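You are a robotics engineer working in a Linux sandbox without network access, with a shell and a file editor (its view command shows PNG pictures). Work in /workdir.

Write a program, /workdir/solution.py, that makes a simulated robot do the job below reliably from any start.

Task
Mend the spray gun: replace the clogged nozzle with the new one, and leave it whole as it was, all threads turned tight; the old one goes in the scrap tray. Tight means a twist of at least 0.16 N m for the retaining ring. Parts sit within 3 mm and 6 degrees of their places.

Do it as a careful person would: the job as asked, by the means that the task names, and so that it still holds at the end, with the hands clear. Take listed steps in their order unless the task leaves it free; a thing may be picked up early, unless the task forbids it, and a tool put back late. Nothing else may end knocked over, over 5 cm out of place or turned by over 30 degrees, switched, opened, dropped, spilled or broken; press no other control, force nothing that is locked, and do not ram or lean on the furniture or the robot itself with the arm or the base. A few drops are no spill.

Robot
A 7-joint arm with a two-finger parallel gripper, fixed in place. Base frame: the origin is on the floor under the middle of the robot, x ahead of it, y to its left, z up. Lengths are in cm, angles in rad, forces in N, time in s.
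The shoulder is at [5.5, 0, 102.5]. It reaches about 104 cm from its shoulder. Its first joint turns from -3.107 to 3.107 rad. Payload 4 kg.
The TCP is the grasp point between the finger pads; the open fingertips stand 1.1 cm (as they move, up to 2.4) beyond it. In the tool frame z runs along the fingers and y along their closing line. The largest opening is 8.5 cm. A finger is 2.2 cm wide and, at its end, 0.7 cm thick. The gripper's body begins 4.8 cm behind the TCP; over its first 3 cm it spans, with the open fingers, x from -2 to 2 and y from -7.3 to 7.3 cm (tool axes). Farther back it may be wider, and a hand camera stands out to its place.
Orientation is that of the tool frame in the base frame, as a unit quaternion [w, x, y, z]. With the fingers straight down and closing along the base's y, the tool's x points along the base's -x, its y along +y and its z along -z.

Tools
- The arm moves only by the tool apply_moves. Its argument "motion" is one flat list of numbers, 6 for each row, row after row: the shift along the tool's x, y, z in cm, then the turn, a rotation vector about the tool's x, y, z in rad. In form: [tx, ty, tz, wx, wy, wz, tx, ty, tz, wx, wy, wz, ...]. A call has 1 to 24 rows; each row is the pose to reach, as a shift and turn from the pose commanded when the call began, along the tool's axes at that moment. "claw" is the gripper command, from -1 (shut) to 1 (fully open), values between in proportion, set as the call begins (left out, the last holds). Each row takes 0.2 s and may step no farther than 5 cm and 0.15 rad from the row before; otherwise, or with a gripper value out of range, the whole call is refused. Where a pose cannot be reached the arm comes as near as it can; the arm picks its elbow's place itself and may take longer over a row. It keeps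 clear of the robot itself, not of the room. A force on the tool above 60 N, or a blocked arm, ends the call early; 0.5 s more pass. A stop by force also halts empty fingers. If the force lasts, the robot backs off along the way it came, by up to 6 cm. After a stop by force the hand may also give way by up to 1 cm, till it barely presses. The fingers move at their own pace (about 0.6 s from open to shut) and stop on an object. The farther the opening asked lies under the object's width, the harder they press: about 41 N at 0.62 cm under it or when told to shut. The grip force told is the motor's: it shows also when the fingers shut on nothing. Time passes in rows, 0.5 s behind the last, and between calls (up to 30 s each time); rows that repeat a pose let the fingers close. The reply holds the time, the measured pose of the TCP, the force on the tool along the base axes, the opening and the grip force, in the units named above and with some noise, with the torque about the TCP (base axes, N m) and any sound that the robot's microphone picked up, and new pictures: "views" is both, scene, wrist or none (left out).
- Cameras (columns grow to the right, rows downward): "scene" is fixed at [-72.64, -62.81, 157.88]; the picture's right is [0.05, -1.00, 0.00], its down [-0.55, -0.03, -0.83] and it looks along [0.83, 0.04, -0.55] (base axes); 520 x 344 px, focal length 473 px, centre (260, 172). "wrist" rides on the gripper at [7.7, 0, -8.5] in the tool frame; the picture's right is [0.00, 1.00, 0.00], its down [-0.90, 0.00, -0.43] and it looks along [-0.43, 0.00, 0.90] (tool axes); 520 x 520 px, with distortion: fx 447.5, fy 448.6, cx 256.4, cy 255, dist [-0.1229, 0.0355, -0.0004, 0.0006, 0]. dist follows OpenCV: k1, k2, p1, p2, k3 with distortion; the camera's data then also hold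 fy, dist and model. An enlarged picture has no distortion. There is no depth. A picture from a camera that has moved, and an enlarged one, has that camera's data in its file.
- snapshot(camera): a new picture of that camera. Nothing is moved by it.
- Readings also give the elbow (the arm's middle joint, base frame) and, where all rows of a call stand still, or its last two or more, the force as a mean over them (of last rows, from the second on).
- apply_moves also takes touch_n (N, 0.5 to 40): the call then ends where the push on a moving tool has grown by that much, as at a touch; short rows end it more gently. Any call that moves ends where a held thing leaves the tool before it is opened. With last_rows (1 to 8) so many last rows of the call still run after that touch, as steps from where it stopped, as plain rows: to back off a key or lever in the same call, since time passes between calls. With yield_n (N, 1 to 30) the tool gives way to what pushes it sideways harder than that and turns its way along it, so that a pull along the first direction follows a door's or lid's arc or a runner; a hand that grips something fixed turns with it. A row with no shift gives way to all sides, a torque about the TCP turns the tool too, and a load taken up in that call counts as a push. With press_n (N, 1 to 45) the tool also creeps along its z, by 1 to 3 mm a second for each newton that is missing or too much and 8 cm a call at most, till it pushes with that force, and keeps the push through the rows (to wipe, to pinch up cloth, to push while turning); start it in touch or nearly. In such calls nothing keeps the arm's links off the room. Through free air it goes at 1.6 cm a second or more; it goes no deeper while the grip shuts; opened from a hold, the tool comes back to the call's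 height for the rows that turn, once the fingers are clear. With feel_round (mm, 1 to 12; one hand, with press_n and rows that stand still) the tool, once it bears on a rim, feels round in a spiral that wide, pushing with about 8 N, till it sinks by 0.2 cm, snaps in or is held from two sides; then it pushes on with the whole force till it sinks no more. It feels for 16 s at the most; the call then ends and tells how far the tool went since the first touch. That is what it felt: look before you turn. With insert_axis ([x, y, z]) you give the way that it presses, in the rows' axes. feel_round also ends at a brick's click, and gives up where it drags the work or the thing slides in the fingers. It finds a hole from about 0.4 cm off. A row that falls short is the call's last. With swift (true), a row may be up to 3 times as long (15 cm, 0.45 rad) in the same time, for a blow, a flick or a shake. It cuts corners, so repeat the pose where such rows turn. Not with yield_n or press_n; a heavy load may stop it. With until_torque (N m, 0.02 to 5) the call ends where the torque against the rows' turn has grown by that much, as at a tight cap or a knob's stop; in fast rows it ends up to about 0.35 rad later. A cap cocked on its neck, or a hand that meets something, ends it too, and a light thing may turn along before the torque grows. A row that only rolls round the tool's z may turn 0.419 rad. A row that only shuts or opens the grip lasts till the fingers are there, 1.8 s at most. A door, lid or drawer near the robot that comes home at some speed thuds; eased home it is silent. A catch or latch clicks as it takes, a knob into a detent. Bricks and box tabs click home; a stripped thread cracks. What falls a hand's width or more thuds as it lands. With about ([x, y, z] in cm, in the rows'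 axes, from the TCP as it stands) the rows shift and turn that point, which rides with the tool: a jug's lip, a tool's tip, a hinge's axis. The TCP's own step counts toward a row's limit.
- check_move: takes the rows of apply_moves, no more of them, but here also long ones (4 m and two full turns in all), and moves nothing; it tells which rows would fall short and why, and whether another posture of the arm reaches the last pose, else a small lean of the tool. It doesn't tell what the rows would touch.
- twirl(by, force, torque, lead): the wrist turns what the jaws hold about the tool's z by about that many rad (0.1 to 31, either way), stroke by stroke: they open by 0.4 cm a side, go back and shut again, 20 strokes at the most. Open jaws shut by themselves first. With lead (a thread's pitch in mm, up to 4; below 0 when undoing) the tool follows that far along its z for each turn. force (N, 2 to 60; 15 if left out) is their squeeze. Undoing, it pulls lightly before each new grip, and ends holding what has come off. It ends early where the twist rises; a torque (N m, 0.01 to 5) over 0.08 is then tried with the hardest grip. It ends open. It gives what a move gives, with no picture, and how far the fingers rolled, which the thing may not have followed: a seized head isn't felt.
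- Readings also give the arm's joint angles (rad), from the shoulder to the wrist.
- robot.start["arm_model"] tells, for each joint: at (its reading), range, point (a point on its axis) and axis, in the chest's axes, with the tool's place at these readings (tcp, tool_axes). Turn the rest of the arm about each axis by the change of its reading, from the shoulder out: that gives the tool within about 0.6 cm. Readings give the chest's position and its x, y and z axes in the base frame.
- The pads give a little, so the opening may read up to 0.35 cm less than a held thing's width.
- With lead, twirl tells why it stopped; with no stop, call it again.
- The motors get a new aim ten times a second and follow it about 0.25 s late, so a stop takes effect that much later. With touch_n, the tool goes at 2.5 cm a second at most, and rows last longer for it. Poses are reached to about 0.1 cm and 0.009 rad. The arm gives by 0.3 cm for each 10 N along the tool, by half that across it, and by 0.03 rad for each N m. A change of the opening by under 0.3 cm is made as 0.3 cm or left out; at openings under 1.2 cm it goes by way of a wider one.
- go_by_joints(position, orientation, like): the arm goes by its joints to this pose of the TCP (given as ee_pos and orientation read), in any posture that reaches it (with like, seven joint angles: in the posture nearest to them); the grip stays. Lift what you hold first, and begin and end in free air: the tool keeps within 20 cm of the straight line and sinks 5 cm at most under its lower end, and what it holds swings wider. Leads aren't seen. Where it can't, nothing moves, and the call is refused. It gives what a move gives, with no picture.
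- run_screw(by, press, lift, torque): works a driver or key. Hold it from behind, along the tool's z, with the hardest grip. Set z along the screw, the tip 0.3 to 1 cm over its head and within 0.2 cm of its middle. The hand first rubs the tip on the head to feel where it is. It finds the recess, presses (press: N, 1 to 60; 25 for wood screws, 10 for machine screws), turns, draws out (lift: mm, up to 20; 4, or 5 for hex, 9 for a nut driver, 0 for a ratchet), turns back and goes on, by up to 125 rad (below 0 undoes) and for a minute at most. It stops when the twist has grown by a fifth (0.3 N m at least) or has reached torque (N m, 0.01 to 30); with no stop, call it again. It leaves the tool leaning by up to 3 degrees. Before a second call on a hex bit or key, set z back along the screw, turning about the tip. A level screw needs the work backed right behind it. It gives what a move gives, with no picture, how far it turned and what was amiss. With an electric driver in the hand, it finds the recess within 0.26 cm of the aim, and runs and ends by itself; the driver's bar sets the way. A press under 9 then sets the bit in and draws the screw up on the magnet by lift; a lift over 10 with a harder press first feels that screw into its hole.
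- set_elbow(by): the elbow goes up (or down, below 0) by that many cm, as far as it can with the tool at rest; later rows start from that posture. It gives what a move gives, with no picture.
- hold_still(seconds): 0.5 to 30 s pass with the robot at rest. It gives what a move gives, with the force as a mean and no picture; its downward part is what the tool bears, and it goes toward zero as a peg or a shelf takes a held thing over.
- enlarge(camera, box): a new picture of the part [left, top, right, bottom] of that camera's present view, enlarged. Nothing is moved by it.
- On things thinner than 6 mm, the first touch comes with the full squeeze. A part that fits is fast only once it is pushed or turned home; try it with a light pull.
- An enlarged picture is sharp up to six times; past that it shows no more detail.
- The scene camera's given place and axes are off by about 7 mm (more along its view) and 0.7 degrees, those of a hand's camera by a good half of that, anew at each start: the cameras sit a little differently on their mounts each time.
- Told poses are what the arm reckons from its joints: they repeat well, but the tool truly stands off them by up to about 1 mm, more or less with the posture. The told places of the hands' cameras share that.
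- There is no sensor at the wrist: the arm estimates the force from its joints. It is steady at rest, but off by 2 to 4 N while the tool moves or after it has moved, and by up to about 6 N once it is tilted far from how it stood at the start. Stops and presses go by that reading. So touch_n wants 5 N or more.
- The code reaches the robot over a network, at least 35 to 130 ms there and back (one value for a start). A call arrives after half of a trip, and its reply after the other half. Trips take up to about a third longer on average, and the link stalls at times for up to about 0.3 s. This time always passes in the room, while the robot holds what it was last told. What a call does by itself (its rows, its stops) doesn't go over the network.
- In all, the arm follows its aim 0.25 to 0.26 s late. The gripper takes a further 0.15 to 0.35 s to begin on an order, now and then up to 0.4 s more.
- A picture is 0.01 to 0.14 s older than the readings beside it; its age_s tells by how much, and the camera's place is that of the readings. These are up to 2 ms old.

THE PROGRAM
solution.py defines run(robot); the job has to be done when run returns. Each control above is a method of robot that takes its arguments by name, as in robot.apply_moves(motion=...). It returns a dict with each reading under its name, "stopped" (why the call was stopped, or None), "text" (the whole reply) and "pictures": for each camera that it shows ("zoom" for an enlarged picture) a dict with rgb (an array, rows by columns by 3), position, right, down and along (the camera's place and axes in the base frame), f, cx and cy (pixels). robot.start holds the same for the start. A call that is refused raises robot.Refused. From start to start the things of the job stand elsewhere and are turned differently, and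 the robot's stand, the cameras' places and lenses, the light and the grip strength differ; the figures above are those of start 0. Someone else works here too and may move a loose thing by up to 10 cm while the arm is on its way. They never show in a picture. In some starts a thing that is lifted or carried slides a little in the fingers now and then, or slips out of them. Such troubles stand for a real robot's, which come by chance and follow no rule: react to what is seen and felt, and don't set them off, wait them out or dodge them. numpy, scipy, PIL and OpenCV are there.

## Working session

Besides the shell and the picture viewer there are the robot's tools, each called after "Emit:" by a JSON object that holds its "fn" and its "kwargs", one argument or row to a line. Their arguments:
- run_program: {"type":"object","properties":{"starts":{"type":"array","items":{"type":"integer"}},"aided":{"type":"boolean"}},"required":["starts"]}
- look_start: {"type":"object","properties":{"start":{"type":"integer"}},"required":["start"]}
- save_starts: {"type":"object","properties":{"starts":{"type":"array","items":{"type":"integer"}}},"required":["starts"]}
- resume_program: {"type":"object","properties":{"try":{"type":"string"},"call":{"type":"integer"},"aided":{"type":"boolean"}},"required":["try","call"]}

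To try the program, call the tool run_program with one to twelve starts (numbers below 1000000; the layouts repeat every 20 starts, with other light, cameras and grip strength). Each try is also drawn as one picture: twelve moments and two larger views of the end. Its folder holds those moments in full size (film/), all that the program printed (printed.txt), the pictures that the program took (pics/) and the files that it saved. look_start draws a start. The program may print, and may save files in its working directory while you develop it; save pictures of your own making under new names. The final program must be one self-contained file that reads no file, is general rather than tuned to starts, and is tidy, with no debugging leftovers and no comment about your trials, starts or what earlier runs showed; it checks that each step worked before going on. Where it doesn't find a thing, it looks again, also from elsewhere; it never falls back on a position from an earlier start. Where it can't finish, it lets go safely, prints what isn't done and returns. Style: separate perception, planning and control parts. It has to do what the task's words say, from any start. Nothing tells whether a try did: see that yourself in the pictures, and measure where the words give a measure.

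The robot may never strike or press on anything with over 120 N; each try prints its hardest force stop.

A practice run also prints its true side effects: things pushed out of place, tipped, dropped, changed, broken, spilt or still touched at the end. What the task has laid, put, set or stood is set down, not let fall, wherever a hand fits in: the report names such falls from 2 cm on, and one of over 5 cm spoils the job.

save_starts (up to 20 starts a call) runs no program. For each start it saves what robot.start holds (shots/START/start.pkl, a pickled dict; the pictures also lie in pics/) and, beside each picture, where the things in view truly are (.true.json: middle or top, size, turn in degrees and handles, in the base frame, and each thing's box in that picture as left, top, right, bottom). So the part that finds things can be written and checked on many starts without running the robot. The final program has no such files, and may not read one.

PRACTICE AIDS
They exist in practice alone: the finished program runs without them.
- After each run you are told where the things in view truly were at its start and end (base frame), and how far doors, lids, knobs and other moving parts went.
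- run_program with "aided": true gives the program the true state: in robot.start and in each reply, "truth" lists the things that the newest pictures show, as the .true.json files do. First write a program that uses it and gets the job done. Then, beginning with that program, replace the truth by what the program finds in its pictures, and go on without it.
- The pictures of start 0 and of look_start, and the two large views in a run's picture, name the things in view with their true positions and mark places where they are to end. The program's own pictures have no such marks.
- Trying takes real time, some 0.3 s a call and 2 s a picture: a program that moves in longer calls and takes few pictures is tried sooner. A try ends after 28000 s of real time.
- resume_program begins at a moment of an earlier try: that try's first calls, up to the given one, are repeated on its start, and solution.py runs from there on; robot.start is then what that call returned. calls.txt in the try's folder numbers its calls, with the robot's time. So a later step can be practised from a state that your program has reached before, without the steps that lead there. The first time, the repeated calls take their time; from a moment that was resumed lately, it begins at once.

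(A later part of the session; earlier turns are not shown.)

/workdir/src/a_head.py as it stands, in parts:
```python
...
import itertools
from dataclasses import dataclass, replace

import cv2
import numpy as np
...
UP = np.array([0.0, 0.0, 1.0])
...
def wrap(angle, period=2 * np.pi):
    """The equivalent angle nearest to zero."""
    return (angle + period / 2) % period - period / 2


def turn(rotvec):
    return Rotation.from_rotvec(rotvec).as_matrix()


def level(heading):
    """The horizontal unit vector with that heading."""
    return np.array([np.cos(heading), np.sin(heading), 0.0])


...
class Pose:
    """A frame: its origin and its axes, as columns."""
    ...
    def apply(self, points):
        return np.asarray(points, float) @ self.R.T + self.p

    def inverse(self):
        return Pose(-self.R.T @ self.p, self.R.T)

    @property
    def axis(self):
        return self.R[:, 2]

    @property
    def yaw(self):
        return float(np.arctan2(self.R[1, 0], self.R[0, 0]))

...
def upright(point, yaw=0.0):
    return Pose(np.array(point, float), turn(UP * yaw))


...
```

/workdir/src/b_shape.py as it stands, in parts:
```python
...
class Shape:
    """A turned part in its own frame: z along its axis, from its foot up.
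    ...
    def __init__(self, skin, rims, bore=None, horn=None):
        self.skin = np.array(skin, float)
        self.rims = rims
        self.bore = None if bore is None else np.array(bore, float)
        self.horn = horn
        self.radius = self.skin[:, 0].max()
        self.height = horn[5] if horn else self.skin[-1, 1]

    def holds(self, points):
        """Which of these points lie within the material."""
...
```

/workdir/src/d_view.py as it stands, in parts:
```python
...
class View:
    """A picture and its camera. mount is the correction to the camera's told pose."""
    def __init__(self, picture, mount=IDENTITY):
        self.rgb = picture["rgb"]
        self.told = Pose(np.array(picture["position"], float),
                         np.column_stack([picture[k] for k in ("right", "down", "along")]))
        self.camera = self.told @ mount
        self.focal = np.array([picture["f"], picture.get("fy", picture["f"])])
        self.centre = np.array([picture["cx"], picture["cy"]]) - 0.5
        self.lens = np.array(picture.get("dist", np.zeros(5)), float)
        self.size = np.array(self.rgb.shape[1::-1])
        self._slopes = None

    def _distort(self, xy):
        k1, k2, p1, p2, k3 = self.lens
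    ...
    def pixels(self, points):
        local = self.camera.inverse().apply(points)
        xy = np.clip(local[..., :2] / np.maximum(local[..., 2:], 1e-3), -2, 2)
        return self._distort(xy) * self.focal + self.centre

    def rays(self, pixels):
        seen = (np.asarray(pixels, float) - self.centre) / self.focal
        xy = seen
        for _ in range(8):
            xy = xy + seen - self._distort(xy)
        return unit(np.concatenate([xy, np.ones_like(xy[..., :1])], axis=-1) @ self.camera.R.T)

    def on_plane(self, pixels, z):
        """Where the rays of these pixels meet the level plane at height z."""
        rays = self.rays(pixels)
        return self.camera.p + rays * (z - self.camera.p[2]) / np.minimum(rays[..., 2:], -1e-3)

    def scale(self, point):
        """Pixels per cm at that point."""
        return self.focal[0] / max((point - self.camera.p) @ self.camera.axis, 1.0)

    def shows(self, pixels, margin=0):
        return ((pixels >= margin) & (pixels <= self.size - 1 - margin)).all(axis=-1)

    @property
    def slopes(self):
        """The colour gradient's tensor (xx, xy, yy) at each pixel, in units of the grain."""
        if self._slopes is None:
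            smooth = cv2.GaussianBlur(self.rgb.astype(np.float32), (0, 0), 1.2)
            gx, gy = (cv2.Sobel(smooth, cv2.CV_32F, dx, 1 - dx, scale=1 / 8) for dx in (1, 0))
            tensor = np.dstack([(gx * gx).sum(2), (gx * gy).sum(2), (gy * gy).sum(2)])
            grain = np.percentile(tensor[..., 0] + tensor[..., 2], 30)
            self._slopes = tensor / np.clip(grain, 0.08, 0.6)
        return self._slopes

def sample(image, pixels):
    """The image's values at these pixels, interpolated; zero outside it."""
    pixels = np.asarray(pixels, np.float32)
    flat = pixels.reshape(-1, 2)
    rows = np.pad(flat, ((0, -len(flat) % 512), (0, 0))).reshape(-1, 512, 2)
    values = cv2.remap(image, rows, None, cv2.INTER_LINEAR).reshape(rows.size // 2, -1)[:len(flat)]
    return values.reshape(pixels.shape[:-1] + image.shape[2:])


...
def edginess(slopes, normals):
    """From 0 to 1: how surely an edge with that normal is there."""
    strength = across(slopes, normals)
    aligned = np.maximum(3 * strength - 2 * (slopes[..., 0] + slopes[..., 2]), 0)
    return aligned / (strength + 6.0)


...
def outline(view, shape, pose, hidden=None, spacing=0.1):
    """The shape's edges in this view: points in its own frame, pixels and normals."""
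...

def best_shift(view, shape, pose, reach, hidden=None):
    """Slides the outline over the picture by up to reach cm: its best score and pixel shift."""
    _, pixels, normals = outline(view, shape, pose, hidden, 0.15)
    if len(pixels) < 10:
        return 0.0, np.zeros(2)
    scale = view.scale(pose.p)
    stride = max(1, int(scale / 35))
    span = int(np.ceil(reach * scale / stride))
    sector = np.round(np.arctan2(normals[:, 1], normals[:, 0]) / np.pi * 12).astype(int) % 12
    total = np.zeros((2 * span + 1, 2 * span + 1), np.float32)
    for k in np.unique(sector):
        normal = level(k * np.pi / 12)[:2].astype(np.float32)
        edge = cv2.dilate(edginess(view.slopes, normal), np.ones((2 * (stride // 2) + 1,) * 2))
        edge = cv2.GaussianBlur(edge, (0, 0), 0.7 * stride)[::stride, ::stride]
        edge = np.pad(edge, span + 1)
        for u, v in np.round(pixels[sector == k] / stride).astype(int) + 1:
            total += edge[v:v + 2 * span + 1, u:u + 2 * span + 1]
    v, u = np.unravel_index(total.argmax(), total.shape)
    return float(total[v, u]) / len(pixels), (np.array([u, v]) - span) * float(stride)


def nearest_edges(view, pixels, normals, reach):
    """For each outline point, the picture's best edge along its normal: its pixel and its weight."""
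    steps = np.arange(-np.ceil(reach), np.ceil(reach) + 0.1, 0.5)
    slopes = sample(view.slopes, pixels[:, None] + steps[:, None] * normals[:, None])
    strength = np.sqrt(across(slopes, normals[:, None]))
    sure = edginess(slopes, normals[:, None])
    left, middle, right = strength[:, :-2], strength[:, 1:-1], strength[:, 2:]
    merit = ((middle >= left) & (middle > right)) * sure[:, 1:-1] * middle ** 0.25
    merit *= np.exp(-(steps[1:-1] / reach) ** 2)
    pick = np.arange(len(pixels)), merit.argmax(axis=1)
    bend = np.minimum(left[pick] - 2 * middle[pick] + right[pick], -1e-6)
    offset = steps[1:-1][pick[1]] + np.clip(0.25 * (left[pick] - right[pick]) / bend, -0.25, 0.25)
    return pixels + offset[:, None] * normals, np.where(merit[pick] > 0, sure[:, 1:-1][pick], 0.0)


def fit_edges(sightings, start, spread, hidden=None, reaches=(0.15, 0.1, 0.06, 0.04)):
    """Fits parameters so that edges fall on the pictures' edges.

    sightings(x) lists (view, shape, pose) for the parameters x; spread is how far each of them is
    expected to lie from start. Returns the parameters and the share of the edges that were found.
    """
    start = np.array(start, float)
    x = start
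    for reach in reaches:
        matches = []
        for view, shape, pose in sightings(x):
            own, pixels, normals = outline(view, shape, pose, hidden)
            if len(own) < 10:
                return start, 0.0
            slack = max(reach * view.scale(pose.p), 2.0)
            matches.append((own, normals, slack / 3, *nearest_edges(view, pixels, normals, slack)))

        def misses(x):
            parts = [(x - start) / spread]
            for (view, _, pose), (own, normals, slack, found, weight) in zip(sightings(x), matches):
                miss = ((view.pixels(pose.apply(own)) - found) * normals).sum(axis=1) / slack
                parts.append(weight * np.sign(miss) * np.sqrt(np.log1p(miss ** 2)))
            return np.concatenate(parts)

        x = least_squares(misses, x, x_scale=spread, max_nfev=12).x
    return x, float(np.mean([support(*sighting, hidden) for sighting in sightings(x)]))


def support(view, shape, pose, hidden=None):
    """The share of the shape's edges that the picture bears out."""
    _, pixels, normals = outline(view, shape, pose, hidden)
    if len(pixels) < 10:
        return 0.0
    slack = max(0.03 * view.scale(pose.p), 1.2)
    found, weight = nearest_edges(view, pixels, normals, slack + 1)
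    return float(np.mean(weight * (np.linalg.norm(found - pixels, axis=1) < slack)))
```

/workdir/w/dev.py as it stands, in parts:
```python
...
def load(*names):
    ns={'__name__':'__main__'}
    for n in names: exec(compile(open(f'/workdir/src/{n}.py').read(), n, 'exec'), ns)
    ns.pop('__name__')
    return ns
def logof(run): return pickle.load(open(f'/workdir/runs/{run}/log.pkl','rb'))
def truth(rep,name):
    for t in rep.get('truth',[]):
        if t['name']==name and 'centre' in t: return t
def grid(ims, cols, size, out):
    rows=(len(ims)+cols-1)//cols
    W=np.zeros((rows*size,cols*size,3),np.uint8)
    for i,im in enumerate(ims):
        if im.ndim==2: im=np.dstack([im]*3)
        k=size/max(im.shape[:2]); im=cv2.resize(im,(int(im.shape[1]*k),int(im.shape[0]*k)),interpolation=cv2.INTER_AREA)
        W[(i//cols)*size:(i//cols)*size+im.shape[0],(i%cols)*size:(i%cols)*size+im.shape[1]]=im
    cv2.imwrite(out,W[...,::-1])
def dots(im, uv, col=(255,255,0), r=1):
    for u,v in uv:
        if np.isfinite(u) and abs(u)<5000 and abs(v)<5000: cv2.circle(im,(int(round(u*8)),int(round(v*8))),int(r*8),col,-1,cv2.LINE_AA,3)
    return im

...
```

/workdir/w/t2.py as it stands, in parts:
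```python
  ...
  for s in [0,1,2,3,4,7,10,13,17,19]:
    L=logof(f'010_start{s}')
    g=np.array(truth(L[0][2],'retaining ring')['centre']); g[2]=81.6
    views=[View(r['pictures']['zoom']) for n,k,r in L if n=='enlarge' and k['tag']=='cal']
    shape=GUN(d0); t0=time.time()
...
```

View /workdir/w/m.png

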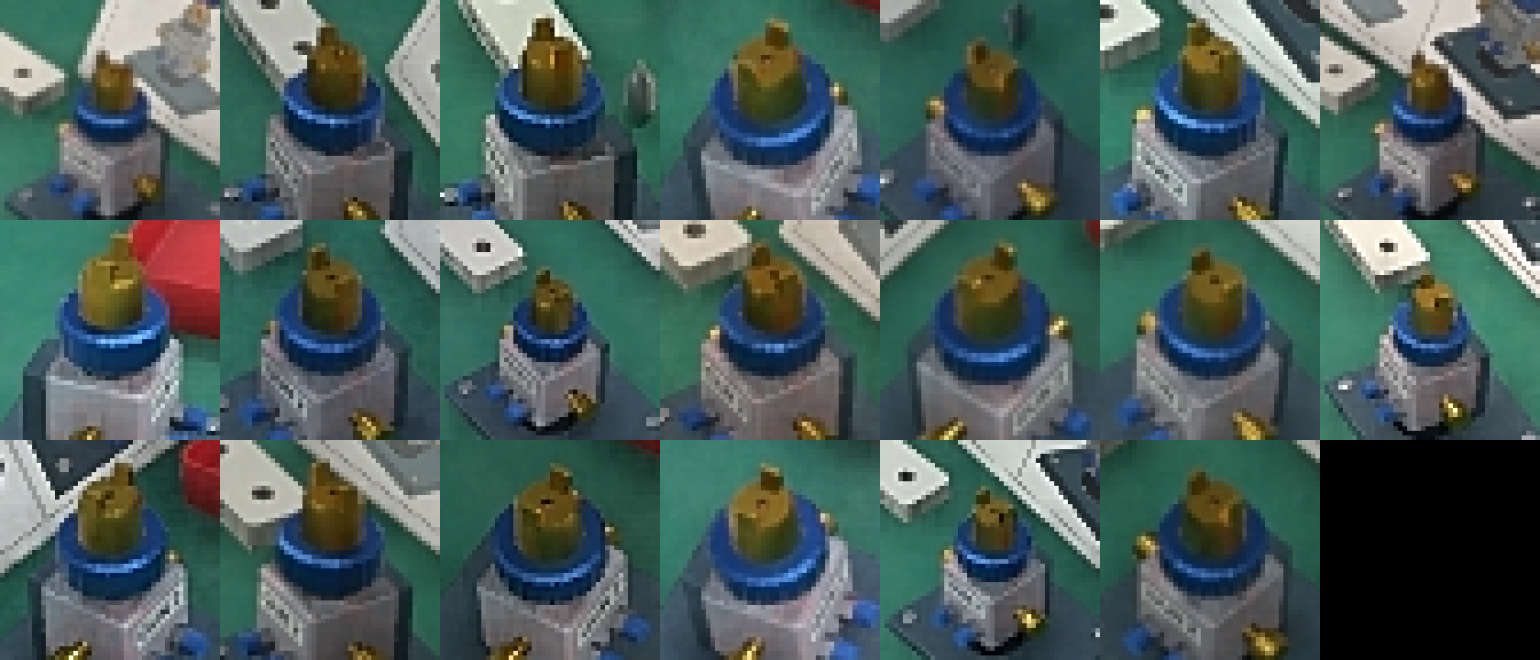

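```bash
cd /workdir; cat > src/c_parts.py <<'E'


RING = Shape(skin=[(2.23, 0.0), (2.23, 1.45), (2.06, 1.65)], rims=[(2.06, 1.65), (1.394, 1.65)],
             bore=[(1.85, 0.0), (1.85, 1.25), (1.394, 1.251), (1.394, 1.65)])
CAP = Shape(skin=[(1.72, 0.0), (1.72, 0.39), (1.325, 0.391), (1.325, 2.23), (1.105, 2.7)],
            rims=[(1.72, 0.39), (1.105, 2.7), (0.213, 2.7)], horn=(0.622, 0.935, 1.174, 0.393, 2.7, 3.556))
NOZZLE = Shape(skin=[(0.455, 0.0), (0.455, 1.0), (0.802, 1.06), (0.802, 2.365), (0.225, 3.17), (0.161, 3.477)],
               rims=[(0.161, 3.477)])

# The gun's frame has its origin in the middle of the neck's top face, on which the cap sits.
NECK = Shape(skin=[(1.788, -1.24), (1.788, -0.19), (1.68, 0.0)], rims=[(1.68, 0.0), (0.634, 0.0)])
HEAD = Shape(skin=[(2.23, -0.91), (2.23, 0.51), (2.06, 0.71), (1.325, 0.711), (1.325, 2.23), (1.105, 2.7)],
             rims=[(2.06, 0.71), (1.394, 0.71), (1.105, 2.7), (0.213, 2.7)], horn=CAP.horn)
NECK_HEIGHT = 8.6    # of that face above the bench
E
cat > src/e_spot.py <<'E'


# ---- spotting things by their colour -------------------------------------------------

BRASS, BLUE, RED, GREEN = (44, 20), (217, 17), (2, 16), (152, 28)    # hue and its leeway, in degrees


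def tinted(rgb, tint, saturation=0.45):
    """Which pixels have that tint."""
    hue, strength, value = np.moveaxis(cv2.cvtColor(rgb.astype(np.float32) / 255, cv2.COLOR_RGB2HSV), -1, 0)
    return (abs(wrap(hue - tint[0], 360)) < tint[1]) & (strength > saturation) & (value > 0.1)


def patches(mask, least):
    """The connected patches of at least that many pixels, each as an array of (column, row)."""
    labels, _ = ndimage.label(mask)
    found = [np.column_stack(where[::-1]) for where in ndimage.value_indices(labels, ignore_value=0).values()]
    return [patch for patch in found if len(patch) >= least]


def gun_guesses(view):
    """Where the gun's head may be, the likeliest first: brass within blue, with the mat round it."""
    blue, green = tinted(view.rgb, BLUE), tinted(view.rgb, GREEN, 0.25)
    rows, columns = np.indices(blue.shape)
    guesses = []
    for patch in patches(tinted(view.rgb, BRASS, 0.55), 20):
        middle = patch.mean(axis=0)
        scale = np.sqrt(len(patch) / 7.0)
        away = np.hypot(columns - middle[0], rows - middle[1]) / scale
        merit = min(blue[away < 3.2].mean(), 0.25) * (green[(away > 4) & (away < 13)].mean() + 0.05)
        if merit > 0.01:
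            ray = view.rays(middle)
            guesses.append((merit, view.camera.p + ray * view.focal[0] / scale / (ray @ view.camera.axis)))
    return [point for _, point in sorted(guesses, key=lambda guess: -guess[0])]
E
cat > w/t6.py <<'E'
from dev import *
import json
globals().update(load('a_head','b_shape','c_parts','d_view','e_spot'))
def rep(tag,v,g):
    G=gun_guesses(v); c=g+[0,0,2.0]
    d=np.linalg.norm(c-v.camera.p)
    print(tag,'in view' if v.shows(v.pixels(c),10) else 'out', [(round(float(np.linalg.norm(v.pixels(p)-v.pixels(c))/v.scale(c)),1), round(float(np.linalg.norm(p-v.camera.p)/d),2)) for p in G])
for s in range(20):
    st=pickle.load(open(f'../shots/{s}/start.pkl','rb'))
    T=json.load(open(glob.glob(f'../shots/{s}/pics/*scene*.true.json')[0]))['things']
    g=np.array([t for t in T if t['name']=='retaining ring'][0]['centre'])
    rep(f'{s} scene',View(st['pictures']['scene']),g); rep(f'   wrist',View(st['pictures']['wrist']),g)
for s in [0,1,2,3,4,7,10,13,17,19]:
    L=logof(f'010_start{s}'); g=np.array(truth(L[0][2],'retaining ring')['centre'])
    for n,k,r in L:
        if k.get('tag')=='survey' and r.get('pictures'): rep(f'{s} survey',View(r['pictures']['wrist']),g)
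E
cd w; python3 t6.py
```

```text
0 scene in view [(1.5, 1.35), (24.3, 1.82)]
   wrist in view [(1.0, 1.53)]
1 scene in view [(1.9, 1.15), (28.4, 1.47)]
   wrist out []
2 scene in view [(0.3, 1.1), (23.8, 1.64)]
   wrist in view [(0.3, 1.21)]
3 scene in view [(1.8, 1.4)]
   wrist in view [(0.5, 1.18), (3.0, 7.7)]
4 scene in view [(0.3, 1.36), (20.5, 2.25)]
   wrist out []
5 scene in view [(0.7, 1.19), (13.5, 1.98)]
   wrist out [(0.4, 1.76), (3.1, 2.96)]
6 scene in view [(1.1, 1.28), (14.5, 1.97)]
   wrist in view [(0.4, 1.24), (9.8, 1.96)]
7 scene in view [(1.1, 1.16)]
   wrist in view [(0.7, 1.13), (10.8, 1.77)]
8 scene in view [(0.5, 1.22), (30.1, 1.77)]
   wrist in view [(0.7, 1.22)]
9 scene in view [(2.5, 1.31), (24.4, 2.01)]
   wrist in view [(0.4, 1.28), (3.1, 4.02)]
10 scene in view [(1.0, 1.1), (26.8, 1.37)]
   wrist out []
11 scene in view [(0.6, 1.32), (7.7, 2.29)]
   wrist in view [(0.2, 1.24)]
12 scene in view [(0.3, 1.24), (23.3, 1.68)]
   wrist out [(4.9, 2.38)]
13 scene in view [(2.2, 1.26)]
   wrist out []
14 scene in view [(1.0, 1.21)]
   wrist in view [(0.6, 1.36), (2.4, 5.79), (2.5, 4.34)]
15 scene in view [(1.0, 1.13), (22.5, 1.51)]
   wrist in view [(0.5, 1.28), (3.0, 2.79), (2.9, 2.39), (14.3, 1.85)]
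16 scene in view [(0.6, 1.29), (11.6, 2.46)]
   wrist in view [(0.1, 1.34), (3.1, 2.56)]
17 scene in view [(0.0, 1.29), (14.0, 2.82)]
   wrist in view [(0.4, 1.27)]
18 scene in view [(2.5, 1.38)]
   wrist in view [(0.2, 1.35), (2.2, 6.68), (2.5, 4.78)]
19 scene in view [(1.2, 1.29), (9.2, 2.07)]
   wrist out []
0 survey in view [(0.4, 1.21)]
0 survey in view [(0.5, 1.23), (3.3, 2.55), (2.7, 2.48), (14.5, 4.22)]
0 survey in view [(0.8, 1.12), (21.7, 1.64), (14.8, 3.97)]
1 survey in view [(0.5, 1.29)]
1 survey in view [(0.5, 1.3), (2.9, 2.74), (2.7, 2.64), (14.9, 2.62)]
1 survey in view [(0.5, 1.18), (22.1, 1.76), (15.4, 2.56)]
2 survey in view [(0.3, 1.25)]
2 survey in view [(0.0, 1.25), (17.3, 1.96), (2.9, 2.51), (2.9, 2.55), (19.1, 3.52)]
2 survey in view [(0.2, 1.14), (19.3, 1.56), (21.5, 2.73)]
3 survey in view [(0.7, 1.31)]
3 survey in view [(0.4, 1.29), (3.1, 2.63), (2.6, 2.81)]
3 survey in view [(0.4, 1.17), (24.3, 2.44)]
4 survey in view [(1.0, 1.28)]
4 survey in view [(0.8, 1.26), (2.8, 2.62), (2.9, 2.59)]
4 survey in view [(0.9, 1.16)]
7 survey in view [(1.0, 1.31), (11.9, 2.05)]
7 survey in view [(0.4, 1.26), (12.5, 2.05), (3.2, 2.65), (2.5, 2.77)]
7 survey in view [(0.2, 1.18), (13.2, 1.84)]
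10 survey in view [(0.7, 1.23)]
10 survey in view [(0.5, 1.23), (3.0, 2.6), (2.8, 2.51)]
10 survey in view [(0.8, 1.13), (23.1, 1.63)]
13 survey in view [(0.6, 1.23), (12.0, 1.86), (12.3, 3.35)]
13 survey in view [(0.3, 1.23), (12.2, 2.11), (3.1, 2.65), (2.9, 2.51)]
13 survey in view [(0.5, 1.19), (12.8, 1.85)]
17 survey in view [(0.5, 1.34)]
17 survey in view [(0.3, 1.29), (19.1, 3.53), (2.7, 2.79), (3.0, 3.35)]
17 survey in view [(0.6, 1.19), (21.5, 3.08)]
19 survey in view [(0.1, 1.29), (10.5, 1.83)]
19 survey in view [(0.2, 1.29), (10.8, 1.84), (3.0, 2.66), (2.7, 2.67)]
19 survey in view [(0.2, 1.17), (11.3, 1.84)]
```

```bash
cd /workdir; sed -i 's|np.sqrt(len(patch) / 7.0)|np.sqrt(len(patch) / 4.5)|' src/e_spot.py; cat > w/t7.py <<'E'
from dev import *
globals().update(load('a_head','b_shape','c_parts','d_view','e_spot'))
cal=pickle.load(open('cal3.pkl','rb'))
ims=[];ims2=[];ims3=[]
for s in [0,1,2,3,4,7,10,13,17,19]:
    L=logof(f'010_start{s}'); n0=np.array(truth(L[0][2],'new nozzle')['centre'])
    M=Pose(cal[s][:3],turn(cal[s][3:6]))
    vs=[View(r['pictures']['wrist'],M) for n,k,r in L if k.get('tag')=='survey' and r.get('pictures')]
    vs.sort(key=lambda v:np.linalg.norm(v.pixels(n0)-260))
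    for v in vs[:2]:
        u=np.round(v.pixels(n0)).astype(int)
        lg=np.log(cv2.GaussianBlur(v.rgb.astype(np.float32),(0,0),1.0)+8)
        green=lg[...,1]-(lg[...,0]*0.7+lg[...,2]*0.3)
        pad=lambda a:np.pad(a,((40,40),(40,40))+((0,0),)*(a.ndim-2))[u[1]:u[1]+80,u[0]:u[0]+80]
        if not v.shows(u,-30): continue
        ims.append(cv2.resize(pad(v.rgb),(160,160),interpolation=cv2.INTER_CUBIC))
        m=np.median(green[tinted(v.rgb,GREEN,0.25)])
        ims2.append(cv2.resize(np.clip(pad(green)/m*200,0,255).astype(np.uint8),(160,160)))
        print(s,round(m,2),end='; ')
grid(ims[:10]+ims2[:10]+ims[10:]+[ims[0]*0]*(20-len(ims))+ims2[10:],10,156,'m.png')
E
cd w; python3 t7.py
```

```text
0 0.49; 0 0.48; 1 0.49; 1 0.49; 2 0.5; 2 0.5; 3 0.49; 3 0.5; 4 0.48; 4 0.49; 7 0.5; 7 0.51; 10 0.48; 10 0.48; 13 0.46; 13 0.46; 17 0.5; 17 0.5; 19 0.52; 19 0.51; 
```

View /workdir/w/m.png

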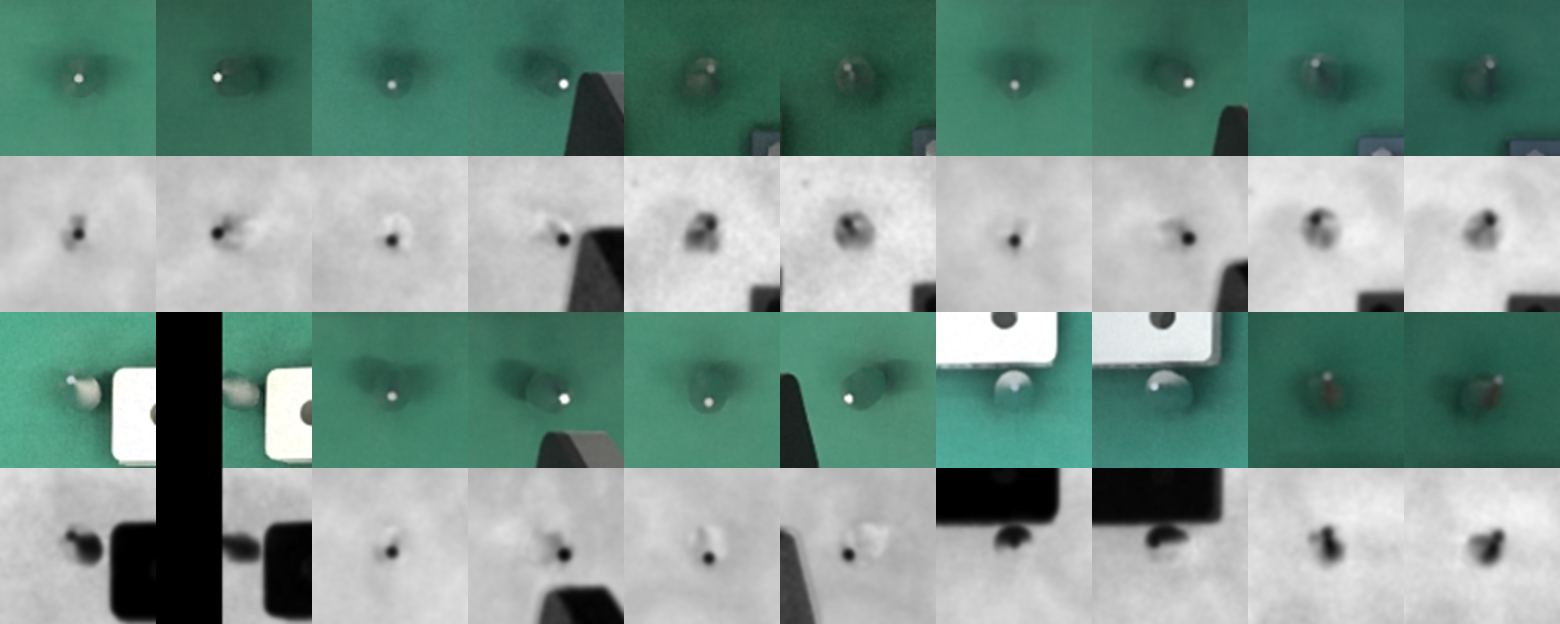

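```bash
cd /workdir; python3 - <<'E'
s=open('src/d_view.py').read()
s=s.replace('''        self._slopes = None

    def _distort''','''        self._edge_maps = {}

    def _distort''')
a=s.index('    @property\n    def slopes'); b=s.index('def sample(')
s=s[:a]+'''    @cached_property
    def slopes(self):
        """The colour gradient's tensor (xx, xy, yy) at each pixel, in units of the grain."""
        smooth = cv2.GaussianBlur(self.rgb.astype(np.float32), (0, 0), 1.2)
        gx, gy = (cv2.Sobel(smooth, cv2.CV_32F, dx, 1 - dx, scale=1 / 8) for dx in (1, 0))
        tensor = np.dstack([(gx * gx).sum(2), (gx * gy).sum(2), (gy * gy).sum(2)])
        grain = np.percentile(tensor[..., 0] + tensor[..., 2], 30)
        return tensor / np.clip(grain, 0.08, 0.6)

    def edge_map(self, sector, stride):
        """The edges whose normal lies in that twelfth of a half turn, at every stride-th pixel."""
        if (sector, stride) not in self._edge_maps:
            edges = edginess(self.slopes, level(sector * np.pi / 12)[:2].astype(np.float32))
            edges = cv2.dilate(edges, np.ones((2 * (stride // 2) + 1,) * 2))
            self._edge_maps[sector, stride] = cv2.GaussianBlur(edges, (0, 0), 0.7 * stride)[::stride, ::stride]
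        return self._edge_maps[sector, stride]


'''+s[b:]
a=s.index('def best_shift'); b=s.index('def nearest_edges')
s=s[:a]+'''def slide(view, shape, pose, reach, hidden=None):
    """Slides the shape, at its height, by up to reach to where it fits best: the score and the pose."""
    _, pixels, normals = outline(view, shape, pose, hidden, 0.15)
    if len(pixels) < 10:
        return 0.0, pose
    middle = pose.apply(shape.middle)
    stride = max(1, int(view.scale(middle) / 35))
    span = int(np.ceil(reach * view.scale(middle) / stride))
    sectors = np.round(np.arctan2(normals[:, 1], normals[:, 0]) / np.pi * 12).astype(int) % 12
    total = np.zeros((2 * span + 1, 2 * span + 1), np.float32)
    for sector in np.unique(sectors):
        edges = np.pad(view.edge_map(sector, stride), span + 1)
        for u, v in np.round(pixels[sectors == sector] / stride).astype(int) + 1:
            total += edges[v:v + 2 * span + 1, u:u + 2 * span + 1]
    v, u = np.unravel_index(total.argmax(), total.shape)
    there = view.on_plane(view.pixels(middle) + (np.array([u, v]) - span) * stride, middle[2])
    return float(total[v, u]) / len(pixels), pose.shifted(there - middle)


'''+s[b:]
a=s.index('def fit_edges'); b=s.index('def support')
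s=s[:a]+'''def refine(views, shape, pose, spread, axes=np.eye(3), hidden=None):
    """Moves the shape till its edges fall on the pictures' edges: the support and the pose.

    spread is how far the pose may be off: the shifts along the axes, then the turns about them.
    """
    middle, spread = pose.apply(shape.middle), np.array(spread, float)

    def moved(x):
        return pose.turned(axes @ x[3:], middle).shifted(axes @ x[:3])

    def misses(x, matches):
        parts, now = [x / spread], moved(x)
        for view, own, normals, slack, found, weight in matches:
            miss = ((view.pixels(now.apply(own)) - found) * normals).sum(axis=1) * 3 / slack
            parts.append(weight * np.sign(miss) * np.sqrt(np.log1p(miss ** 2)))
        return np.concatenate(parts)

    x = np.zeros(6)
    for reach in (0.15, 0.1, 0.06, 0.04):
        matches = []
        for view in views:
            own, pixels, normals = outline(view, shape, moved(x), hidden)
            if len(own) < 10:
                return 0.0, pose
            slack = max(reach * view.scale(middle), 2.0)
            matches.append((view, own, normals, slack, *nearest_edges(view, pixels, normals, slack)))
        x = least_squares(misses, x, x_scale=spread, max_nfev=12, args=(matches,)).x
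    return float(np.mean([support(view, shape, moved(x), hidden) for view in views])), moved(x)


'''+s[b:]
s+='''

def best_fit(view, shape, poses, reach, spread, axes=np.eye(3), hidden=None, keep=2):
    """The best fit that is to be had from one of these poses: the support and the pose."""
    slid = sorted((slide(view, shape, pose, reach, hidden) for pose in poses), key=lambda fit: -fit[0])
    fits = [refine([view], shape, slide(view, shape, pose, 0.3, hidden)[1], spread, axes, hidden)
            for _, pose in slid[:keep]]
    return max(fits, key=lambda fit: fit[0])
'''
open('src/d_view.py','w').write(s)
s=open('src/a_head.py').read()
s=s.replace('from dataclasses import dataclass, replace\n','from dataclasses import dataclass\nfrom functools import cached_property\n')
s=s.replace('''        return Pose(-self.R.T @ self.p, self.R.T)
''','''        return Pose(-self.R.T @ self.p, self.R.T)

    def shifted(self, shift):
        return Pose(self.p + shift, self.R)

    def turned(self, rotvec, about):
        rotation = turn(rotvec)
        return Pose(about + rotation @ (self.p - about), rotation @ self.R)
''')
open('src/a_head.py','w').write(s)
s=open('src/b_shape.py').read()
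s=s.replace('''        self.height = horn[5] if horn else self.skin[-1, 1]
''','''        self.height = horn[5] if horn else self.skin[-1, 1]
        self.middle = UP * (self.skin[0, 1] + self.height) / 2
''')
open('src/b_shape.py','w').write(s)
E
cat > w/t8.py <<'E'
from dev import *
import time
globals().update(load('a_head','b_shape','c_parts','d_view','e_spot'))
cal=pickle.load(open('cal3.pkl','rb'))
ims=[]
for s in [0,1,2,3,4,7,10,13,17,19]:
    L=logof(f'010_start{s}'); n0=np.array(truth(L[0][2],'new nozzle')['centre']); n0[2]=74
    M=Pose(cal[s][:3],turn(cal[s][3:6]))
    out=[]
    for n,k,r in L:
        if n=='enlarge' and k['tag']=='noz':
            v=View(r['pictures']['zoom'],M); t0=time.time()
            q,p=best_fit(v,NOZZLE,[upright(n0+[0.5,-0.4,0])],1.2,[.3,.3,.03,.01,.01,.001])
            out.append((round(q,2),np.round(p.p-n0,2).tolist(),round(time.time()-t0,2)))
            if len(out)==1: ims.append(dots(v.rgb.copy(),outline(v,NOZZLE,p)[1],r=1.2))
    # gun from the scene zoom
    v0=View(L[0][2]['pictures']['scene']); G=gun_guesses(v0)[0]; v=View(L[1][2]['pictures']['zoom']); t0=time.time()
    poses=[upright(v0.camera.p+(G-v0.camera.p)*k-2*UP,y) for k in np.geomspace(.8,1.25,9) for y in np.arange(4)*np.pi/4]
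    q,p=best_fit(v,HEAD,poses,1.5,[5,5,5,.001,.001,.5])
    g=np.array(truth(L[0][2],'retaining ring')['centre']); g[2]=82.6
    print(s,out,'| gun',round(q,2),np.round(p.p-g,1),round(np.degrees(p.yaw)%180),round(time.time()-t0,1))
grid(ims,5,310,'m.png')
E
cd w; python3 t8.py
```

```text
0 [(0.82, [-0.08, 0.09, -0.0], 0.94), (0.8, [-0.11, 0.05, -0.01], 0.28)] | gun 0.68 [ 1.1  1.5 -0.8] 45 0.8
1 [(0.69, [-0.12, -0.13, 0.0], 0.2), (0.8, [-0.1, -0.14, -0.0], 0.19)] | gun 0.74 [-1.1 -0.1 -1.5] 45 0.8
2 [(0.69, [-0.05, 0.2, 0.0], 0.17), (0.65, [-0.09, 0.16, -0.0], 0.17)] | gun 0.76 [ 0.9  0.  -0.6] 44 0.8
3 [(0.78, [-0.05, 0.04, 0.0], 0.19), (0.85, [-0.05, 0.02, -0.01], 0.19)] | gun 0.7 [-0.8  1.3 -1.3] 44 0.8
4 [(0.72, [0.1, 0.06, -0.0], 0.19), (0.78, [0.06, 0.05, -0.0], 0.19)] | gun 0.75 [-0.3  0.2 -0.2] 46 0.8
7 [(0.69, [0.09, -0.06, -0.01], 0.19), (0.7, [0.07, -0.01, -0.01], 0.2)] | gun 0.75 [-0.9 -0.7 -1.7] 44 0.9
10 [(0.82, [-0.06, 0.12, -0.01], 0.17), (0.79, [-0.06, 0.09, -0.01], 0.19)] | gun 0.7 [0.3 0.8 0.7] 46 0.9
13 [(0.8, [-0.16, 0.01, -0.01], 0.19), (0.89, [-0.17, 0.01, -0.03], 0.2)] | gun 0.71 [0.8 2.  0.5] 46 0.9
17 [(0.88, [-0.13, 0.04, 0.01], 0.19), (0.85, [-0.11, 0.01, -0.01], 0.18)] | gun 0.71 [0.1 0.2 0. ] 45 0.8
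19 [(0.72, [0.03, -0.07, -0.0], 0.2), (0.62, [0.05, -0.06, 0.0], 0.21)] | gun 0.69 [ 0.3  1.2 -0.1] 46 0.8
```

View /workdir/w/m.png

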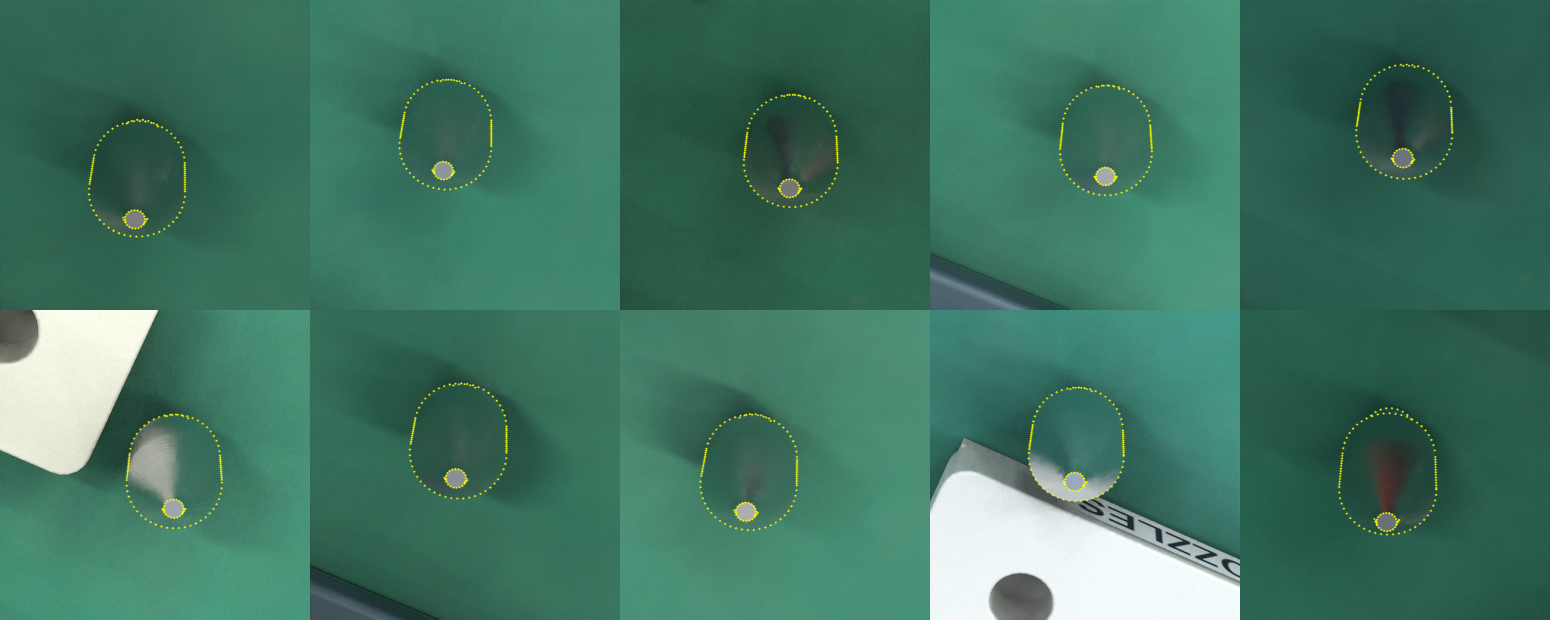

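```bash
cd /workdir; cat > src/f_chart.py <<'E'


# ---- the bench from above ------------------------------------------------------------

def disc(radius):
    rows, columns = np.indices((2 * int(radius) + 1,) * 2) - int(radius)
    return (np.hypot(rows, columns) <= radius).astype(np.uint8)


def bare_mat(view):
    """Which pixels show the mat's green, in light or in shadow."""
    smooth = cv2.GaussianBlur(view.rgb, (0, 0), 1.0)
    green = tinted(smooth, GREEN, 0.25)
    purity = np.log(smooth + 8.0) @ [-0.7, 1.0, -0.3]
    return green & (purity > 0.65 * np.median(purity[green])) if green.any() else green


def broad(mask, side):
    """The part of the mask that squares with this side fit into."""
    covered = np.zeros(mask.shape, bool)
    offsets = np.moveaxis(np.indices((2 * int(side) + 1,) * 2) - int(side), 0, -1)
    for angle in np.arange(6) * np.pi / 12:
        square = (abs(offsets @ turn(UP * angle)[:2, :2]).max(axis=-1) <= side / 2).astype(np.uint8)
        covered |= cv2.morphologyEx(mask.astype(np.uint8), cv2.MORPH_OPEN, square) > 0
    return covered


def specks(view, z):
    """The middles, as pixels, of small things on a mat at height z."""
    scale = view.focal[0] / (view.camera.p[2] - z)
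    other = ~bare_mat(view)
    near_broad = cv2.dilate(broad(other, 2.2 * scale).astype(np.uint8), disc(0.25 * scale)) > 0
    small = other & ~near_broad
    joined = cv2.dilate(small.astype(np.uint8), disc(0.4 * scale)) > 0
    middles = []
    for patch in patches(joined, 1):
        core = patch[small[patch[:, 1], patch[:, 0]]]
        if 0.04 < len(core) / scale ** 2 < 6 and np.ptp(core, axis=0).max() < 4.5 * scale:
            middles.append(core.mean(axis=0))
    return middles


class Chart:
    """What lies where round a point on the mat, as these views from above show it."""
    CELL, REACH = 0.25, 48.0
    TRAY_HEIGHT, TRAY_FLOOR = 3.0, 0.4

    def __init__(self, views, centre):
        steps = np.arange(-self.REACH, self.REACH, self.CELL)
        self.cells = centre + np.stack(np.meshgrid(steps, steps, [0.0]), axis=-1)[:, :, 0]
        self.mat = self._seen(views, bare_mat, 0.0)
        self.tray = self._nearest_tray(self._seen(views, lambda view: tinted(view.rgb, RED), self.TRAY_HEIGHT),
                                       self._seen(views, bare_mat, self.TRAY_HEIGHT), centre)

    def _seen(self, views, classify, height):
        """The cells that, at this height above the mat, belong to a class in any of the views."""
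        seen = np.zeros(self.cells.shape[:2], bool)
        for view in views:
            seen |= sample(classify(view).astype(np.float32), view.pixels(self.cells + height * UP)) > 0.5
        return seen

    def _nearest_tray(self, red, mat, centre):
        solid = broad(ndimage.binary_fill_holes(red & ~mat), 5.0 / self.CELL)
        tray = np.zeros_like(solid)
        found = patches(solid, 60 / self.CELL ** 2)
        if found:
            columns, rows = min(found, key=lambda patch: np.linalg.norm(
                self.cells[patch[:, 1], patch[:, 0]].mean(axis=0) - centre)).T
            tray[rows, columns] = True
        return tray

    def depth(self, mask):
        """How far within the mask each cell lies."""
        return ndimage.distance_transform_edt(mask) * self.CELL

    def obstacles(self):
        """Points on a roof that covers the bigger things: the broader a thing, the taller it may be."""
        things = broad(~self.mat, 2.2 / self.CELL)
        near_tray = self.depth(~self.tray) < 1.0
        height = np.minimum(1.5 + 2.2 * self.depth(things & ~near_tray), 28.0)
        height[self.tray] = np.where(self.depth(self.tray) < 1.2, self.TRAY_HEIGHT, self.TRAY_FLOOR)[self.tray]
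        thinned = np.zeros_like(things)
        thinned[::2, ::2] = True
        chosen = (things & ~near_tray | self.tray) & thinned
        return self.cells[chosen] + height[chosen, None] * UP
E
cat > w/t9.py <<'E'
from dev import *
import time
globals().update(load('a_head','b_shape','c_parts','d_view','e_spot','f_chart'))
cal=pickle.load(open('cal3.pkl','rb'))
ims=[]
for s in [0,1,2,3,4,7,10,13,17,19]:
    L=logof(f'010_start{s}'); n0=np.array(truth(L[0][2],'new nozzle')['centre'])
    M=Pose(cal[s][:3],turn(cal[s][3:6])); g=np.r_[cal[s][6:8],74]
    vs=[View(r['pictures']['wrist'],M) for n,k,r in L if k.get('tag')=='survey' and r.get('pictures')]
    t0=time.time(); C=Chart(vs,g); P=C.obstacles(); t1=time.time()
    im=np.zeros(C.mat.shape+(3,),np.uint8); im[C.mat]=(0,120,60); im[C.tray]=(200,0,0)
    ij=np.round((P[:,:2]-C.cells[0,0,:2])/C.CELL).astype(int); im[ij[:,1],ij[:,0]]=np.clip(60+(P[:,2:]-74)*7,0,255)
    S=[v.on_plane(p,76.8) for v in vs for p in specks(v,74)]
    dots(im,[(p[:2]-C.cells[0,0,:2])/C.CELL for p in S],r=2)
    print(s,round(t1-t0,1),round(time.time()-t1,1),len(P),[np.round(p[:2]-n0[:2],1).tolist() for p in S], np.round(C.cells[C.tray].mean(0)-[t for t in L[0][2]['truth'] if t['name']=='scrap tray'][0]['top'],1), C.tray.sum()*C.CELL**2)
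    ims.append(im[::-1])
grid(ims[:2]+ims[4:],4,384,'m.png')
E
cd w; python3 t9.py
```

```text
0 1.1 0.7 29352 [[0.1, -0.0], [0.2, 0.0], [-3.3, -7.7]] [ 0.   0.1 -0.4] 132.3125
1 0.7 0.3 29697 [[-0.3, -0.2], [-0.1, -0.0], [0.3, 0.3]] [ 0.  -0.  -0.4] 132.0625
2 0.4 0.3 28637 [[-0.0, 0.3], [-15.0, -5.1], [-0.0, 0.2], [-0.3, -0.2], [-5.6, 4.0]] [ 0.1  0.2 -0.4] 134.25
3 0.4 0.4 28814 [[0.8, -13.2], [-0.2, -0.3], [-0.1, 0.1], [9.6, -3.5], [-0.0, 0.1]] [ 0.1 -0.  -0.4] 133.0625
4 0.6 0.3 28595 [[0.1, 0.2], [-14.4, -4.5], [0.1, 0.2], [-0.0, -0.1], [-4.9, 4.7]] [ 0.1  0.1 -0.4] 132.5
7 0.9 0.5 28562 [[-0.6, -0.2], [-23.5, -16.9], [-0.8, -0.4], [-14.4, -7.4]] [ 0.1  0.2 -0.4] 131.0625
10 0.4 0.3 29232 [[-0.3, -0.1], [-0.1, 0.1], [11.2, -1.8], [0.1, 0.2]] [-0.   0.1 -0.4] 132.9375
13 1.0 0.4 28825 [[-4.7, -22.5], [-0.3, -0.0], [-0.0, 0.1], [4.9, -13.2]] [-0.1 -0.  -0.4] 132.75
17 0.4 0.3 28599 [[0.2, 0.2], [-0.6, -0.9], [0.3, 0.4], [-5.2, -4.2]] [ 0.   0.2 -0.4] 131.0625
19 0.7 0.3 28760 [[-0.2, 0.4], [-0.3, 0.2], [8.8, 21.5]] [ 0.1  0.2 -0.4] 131.0625
```

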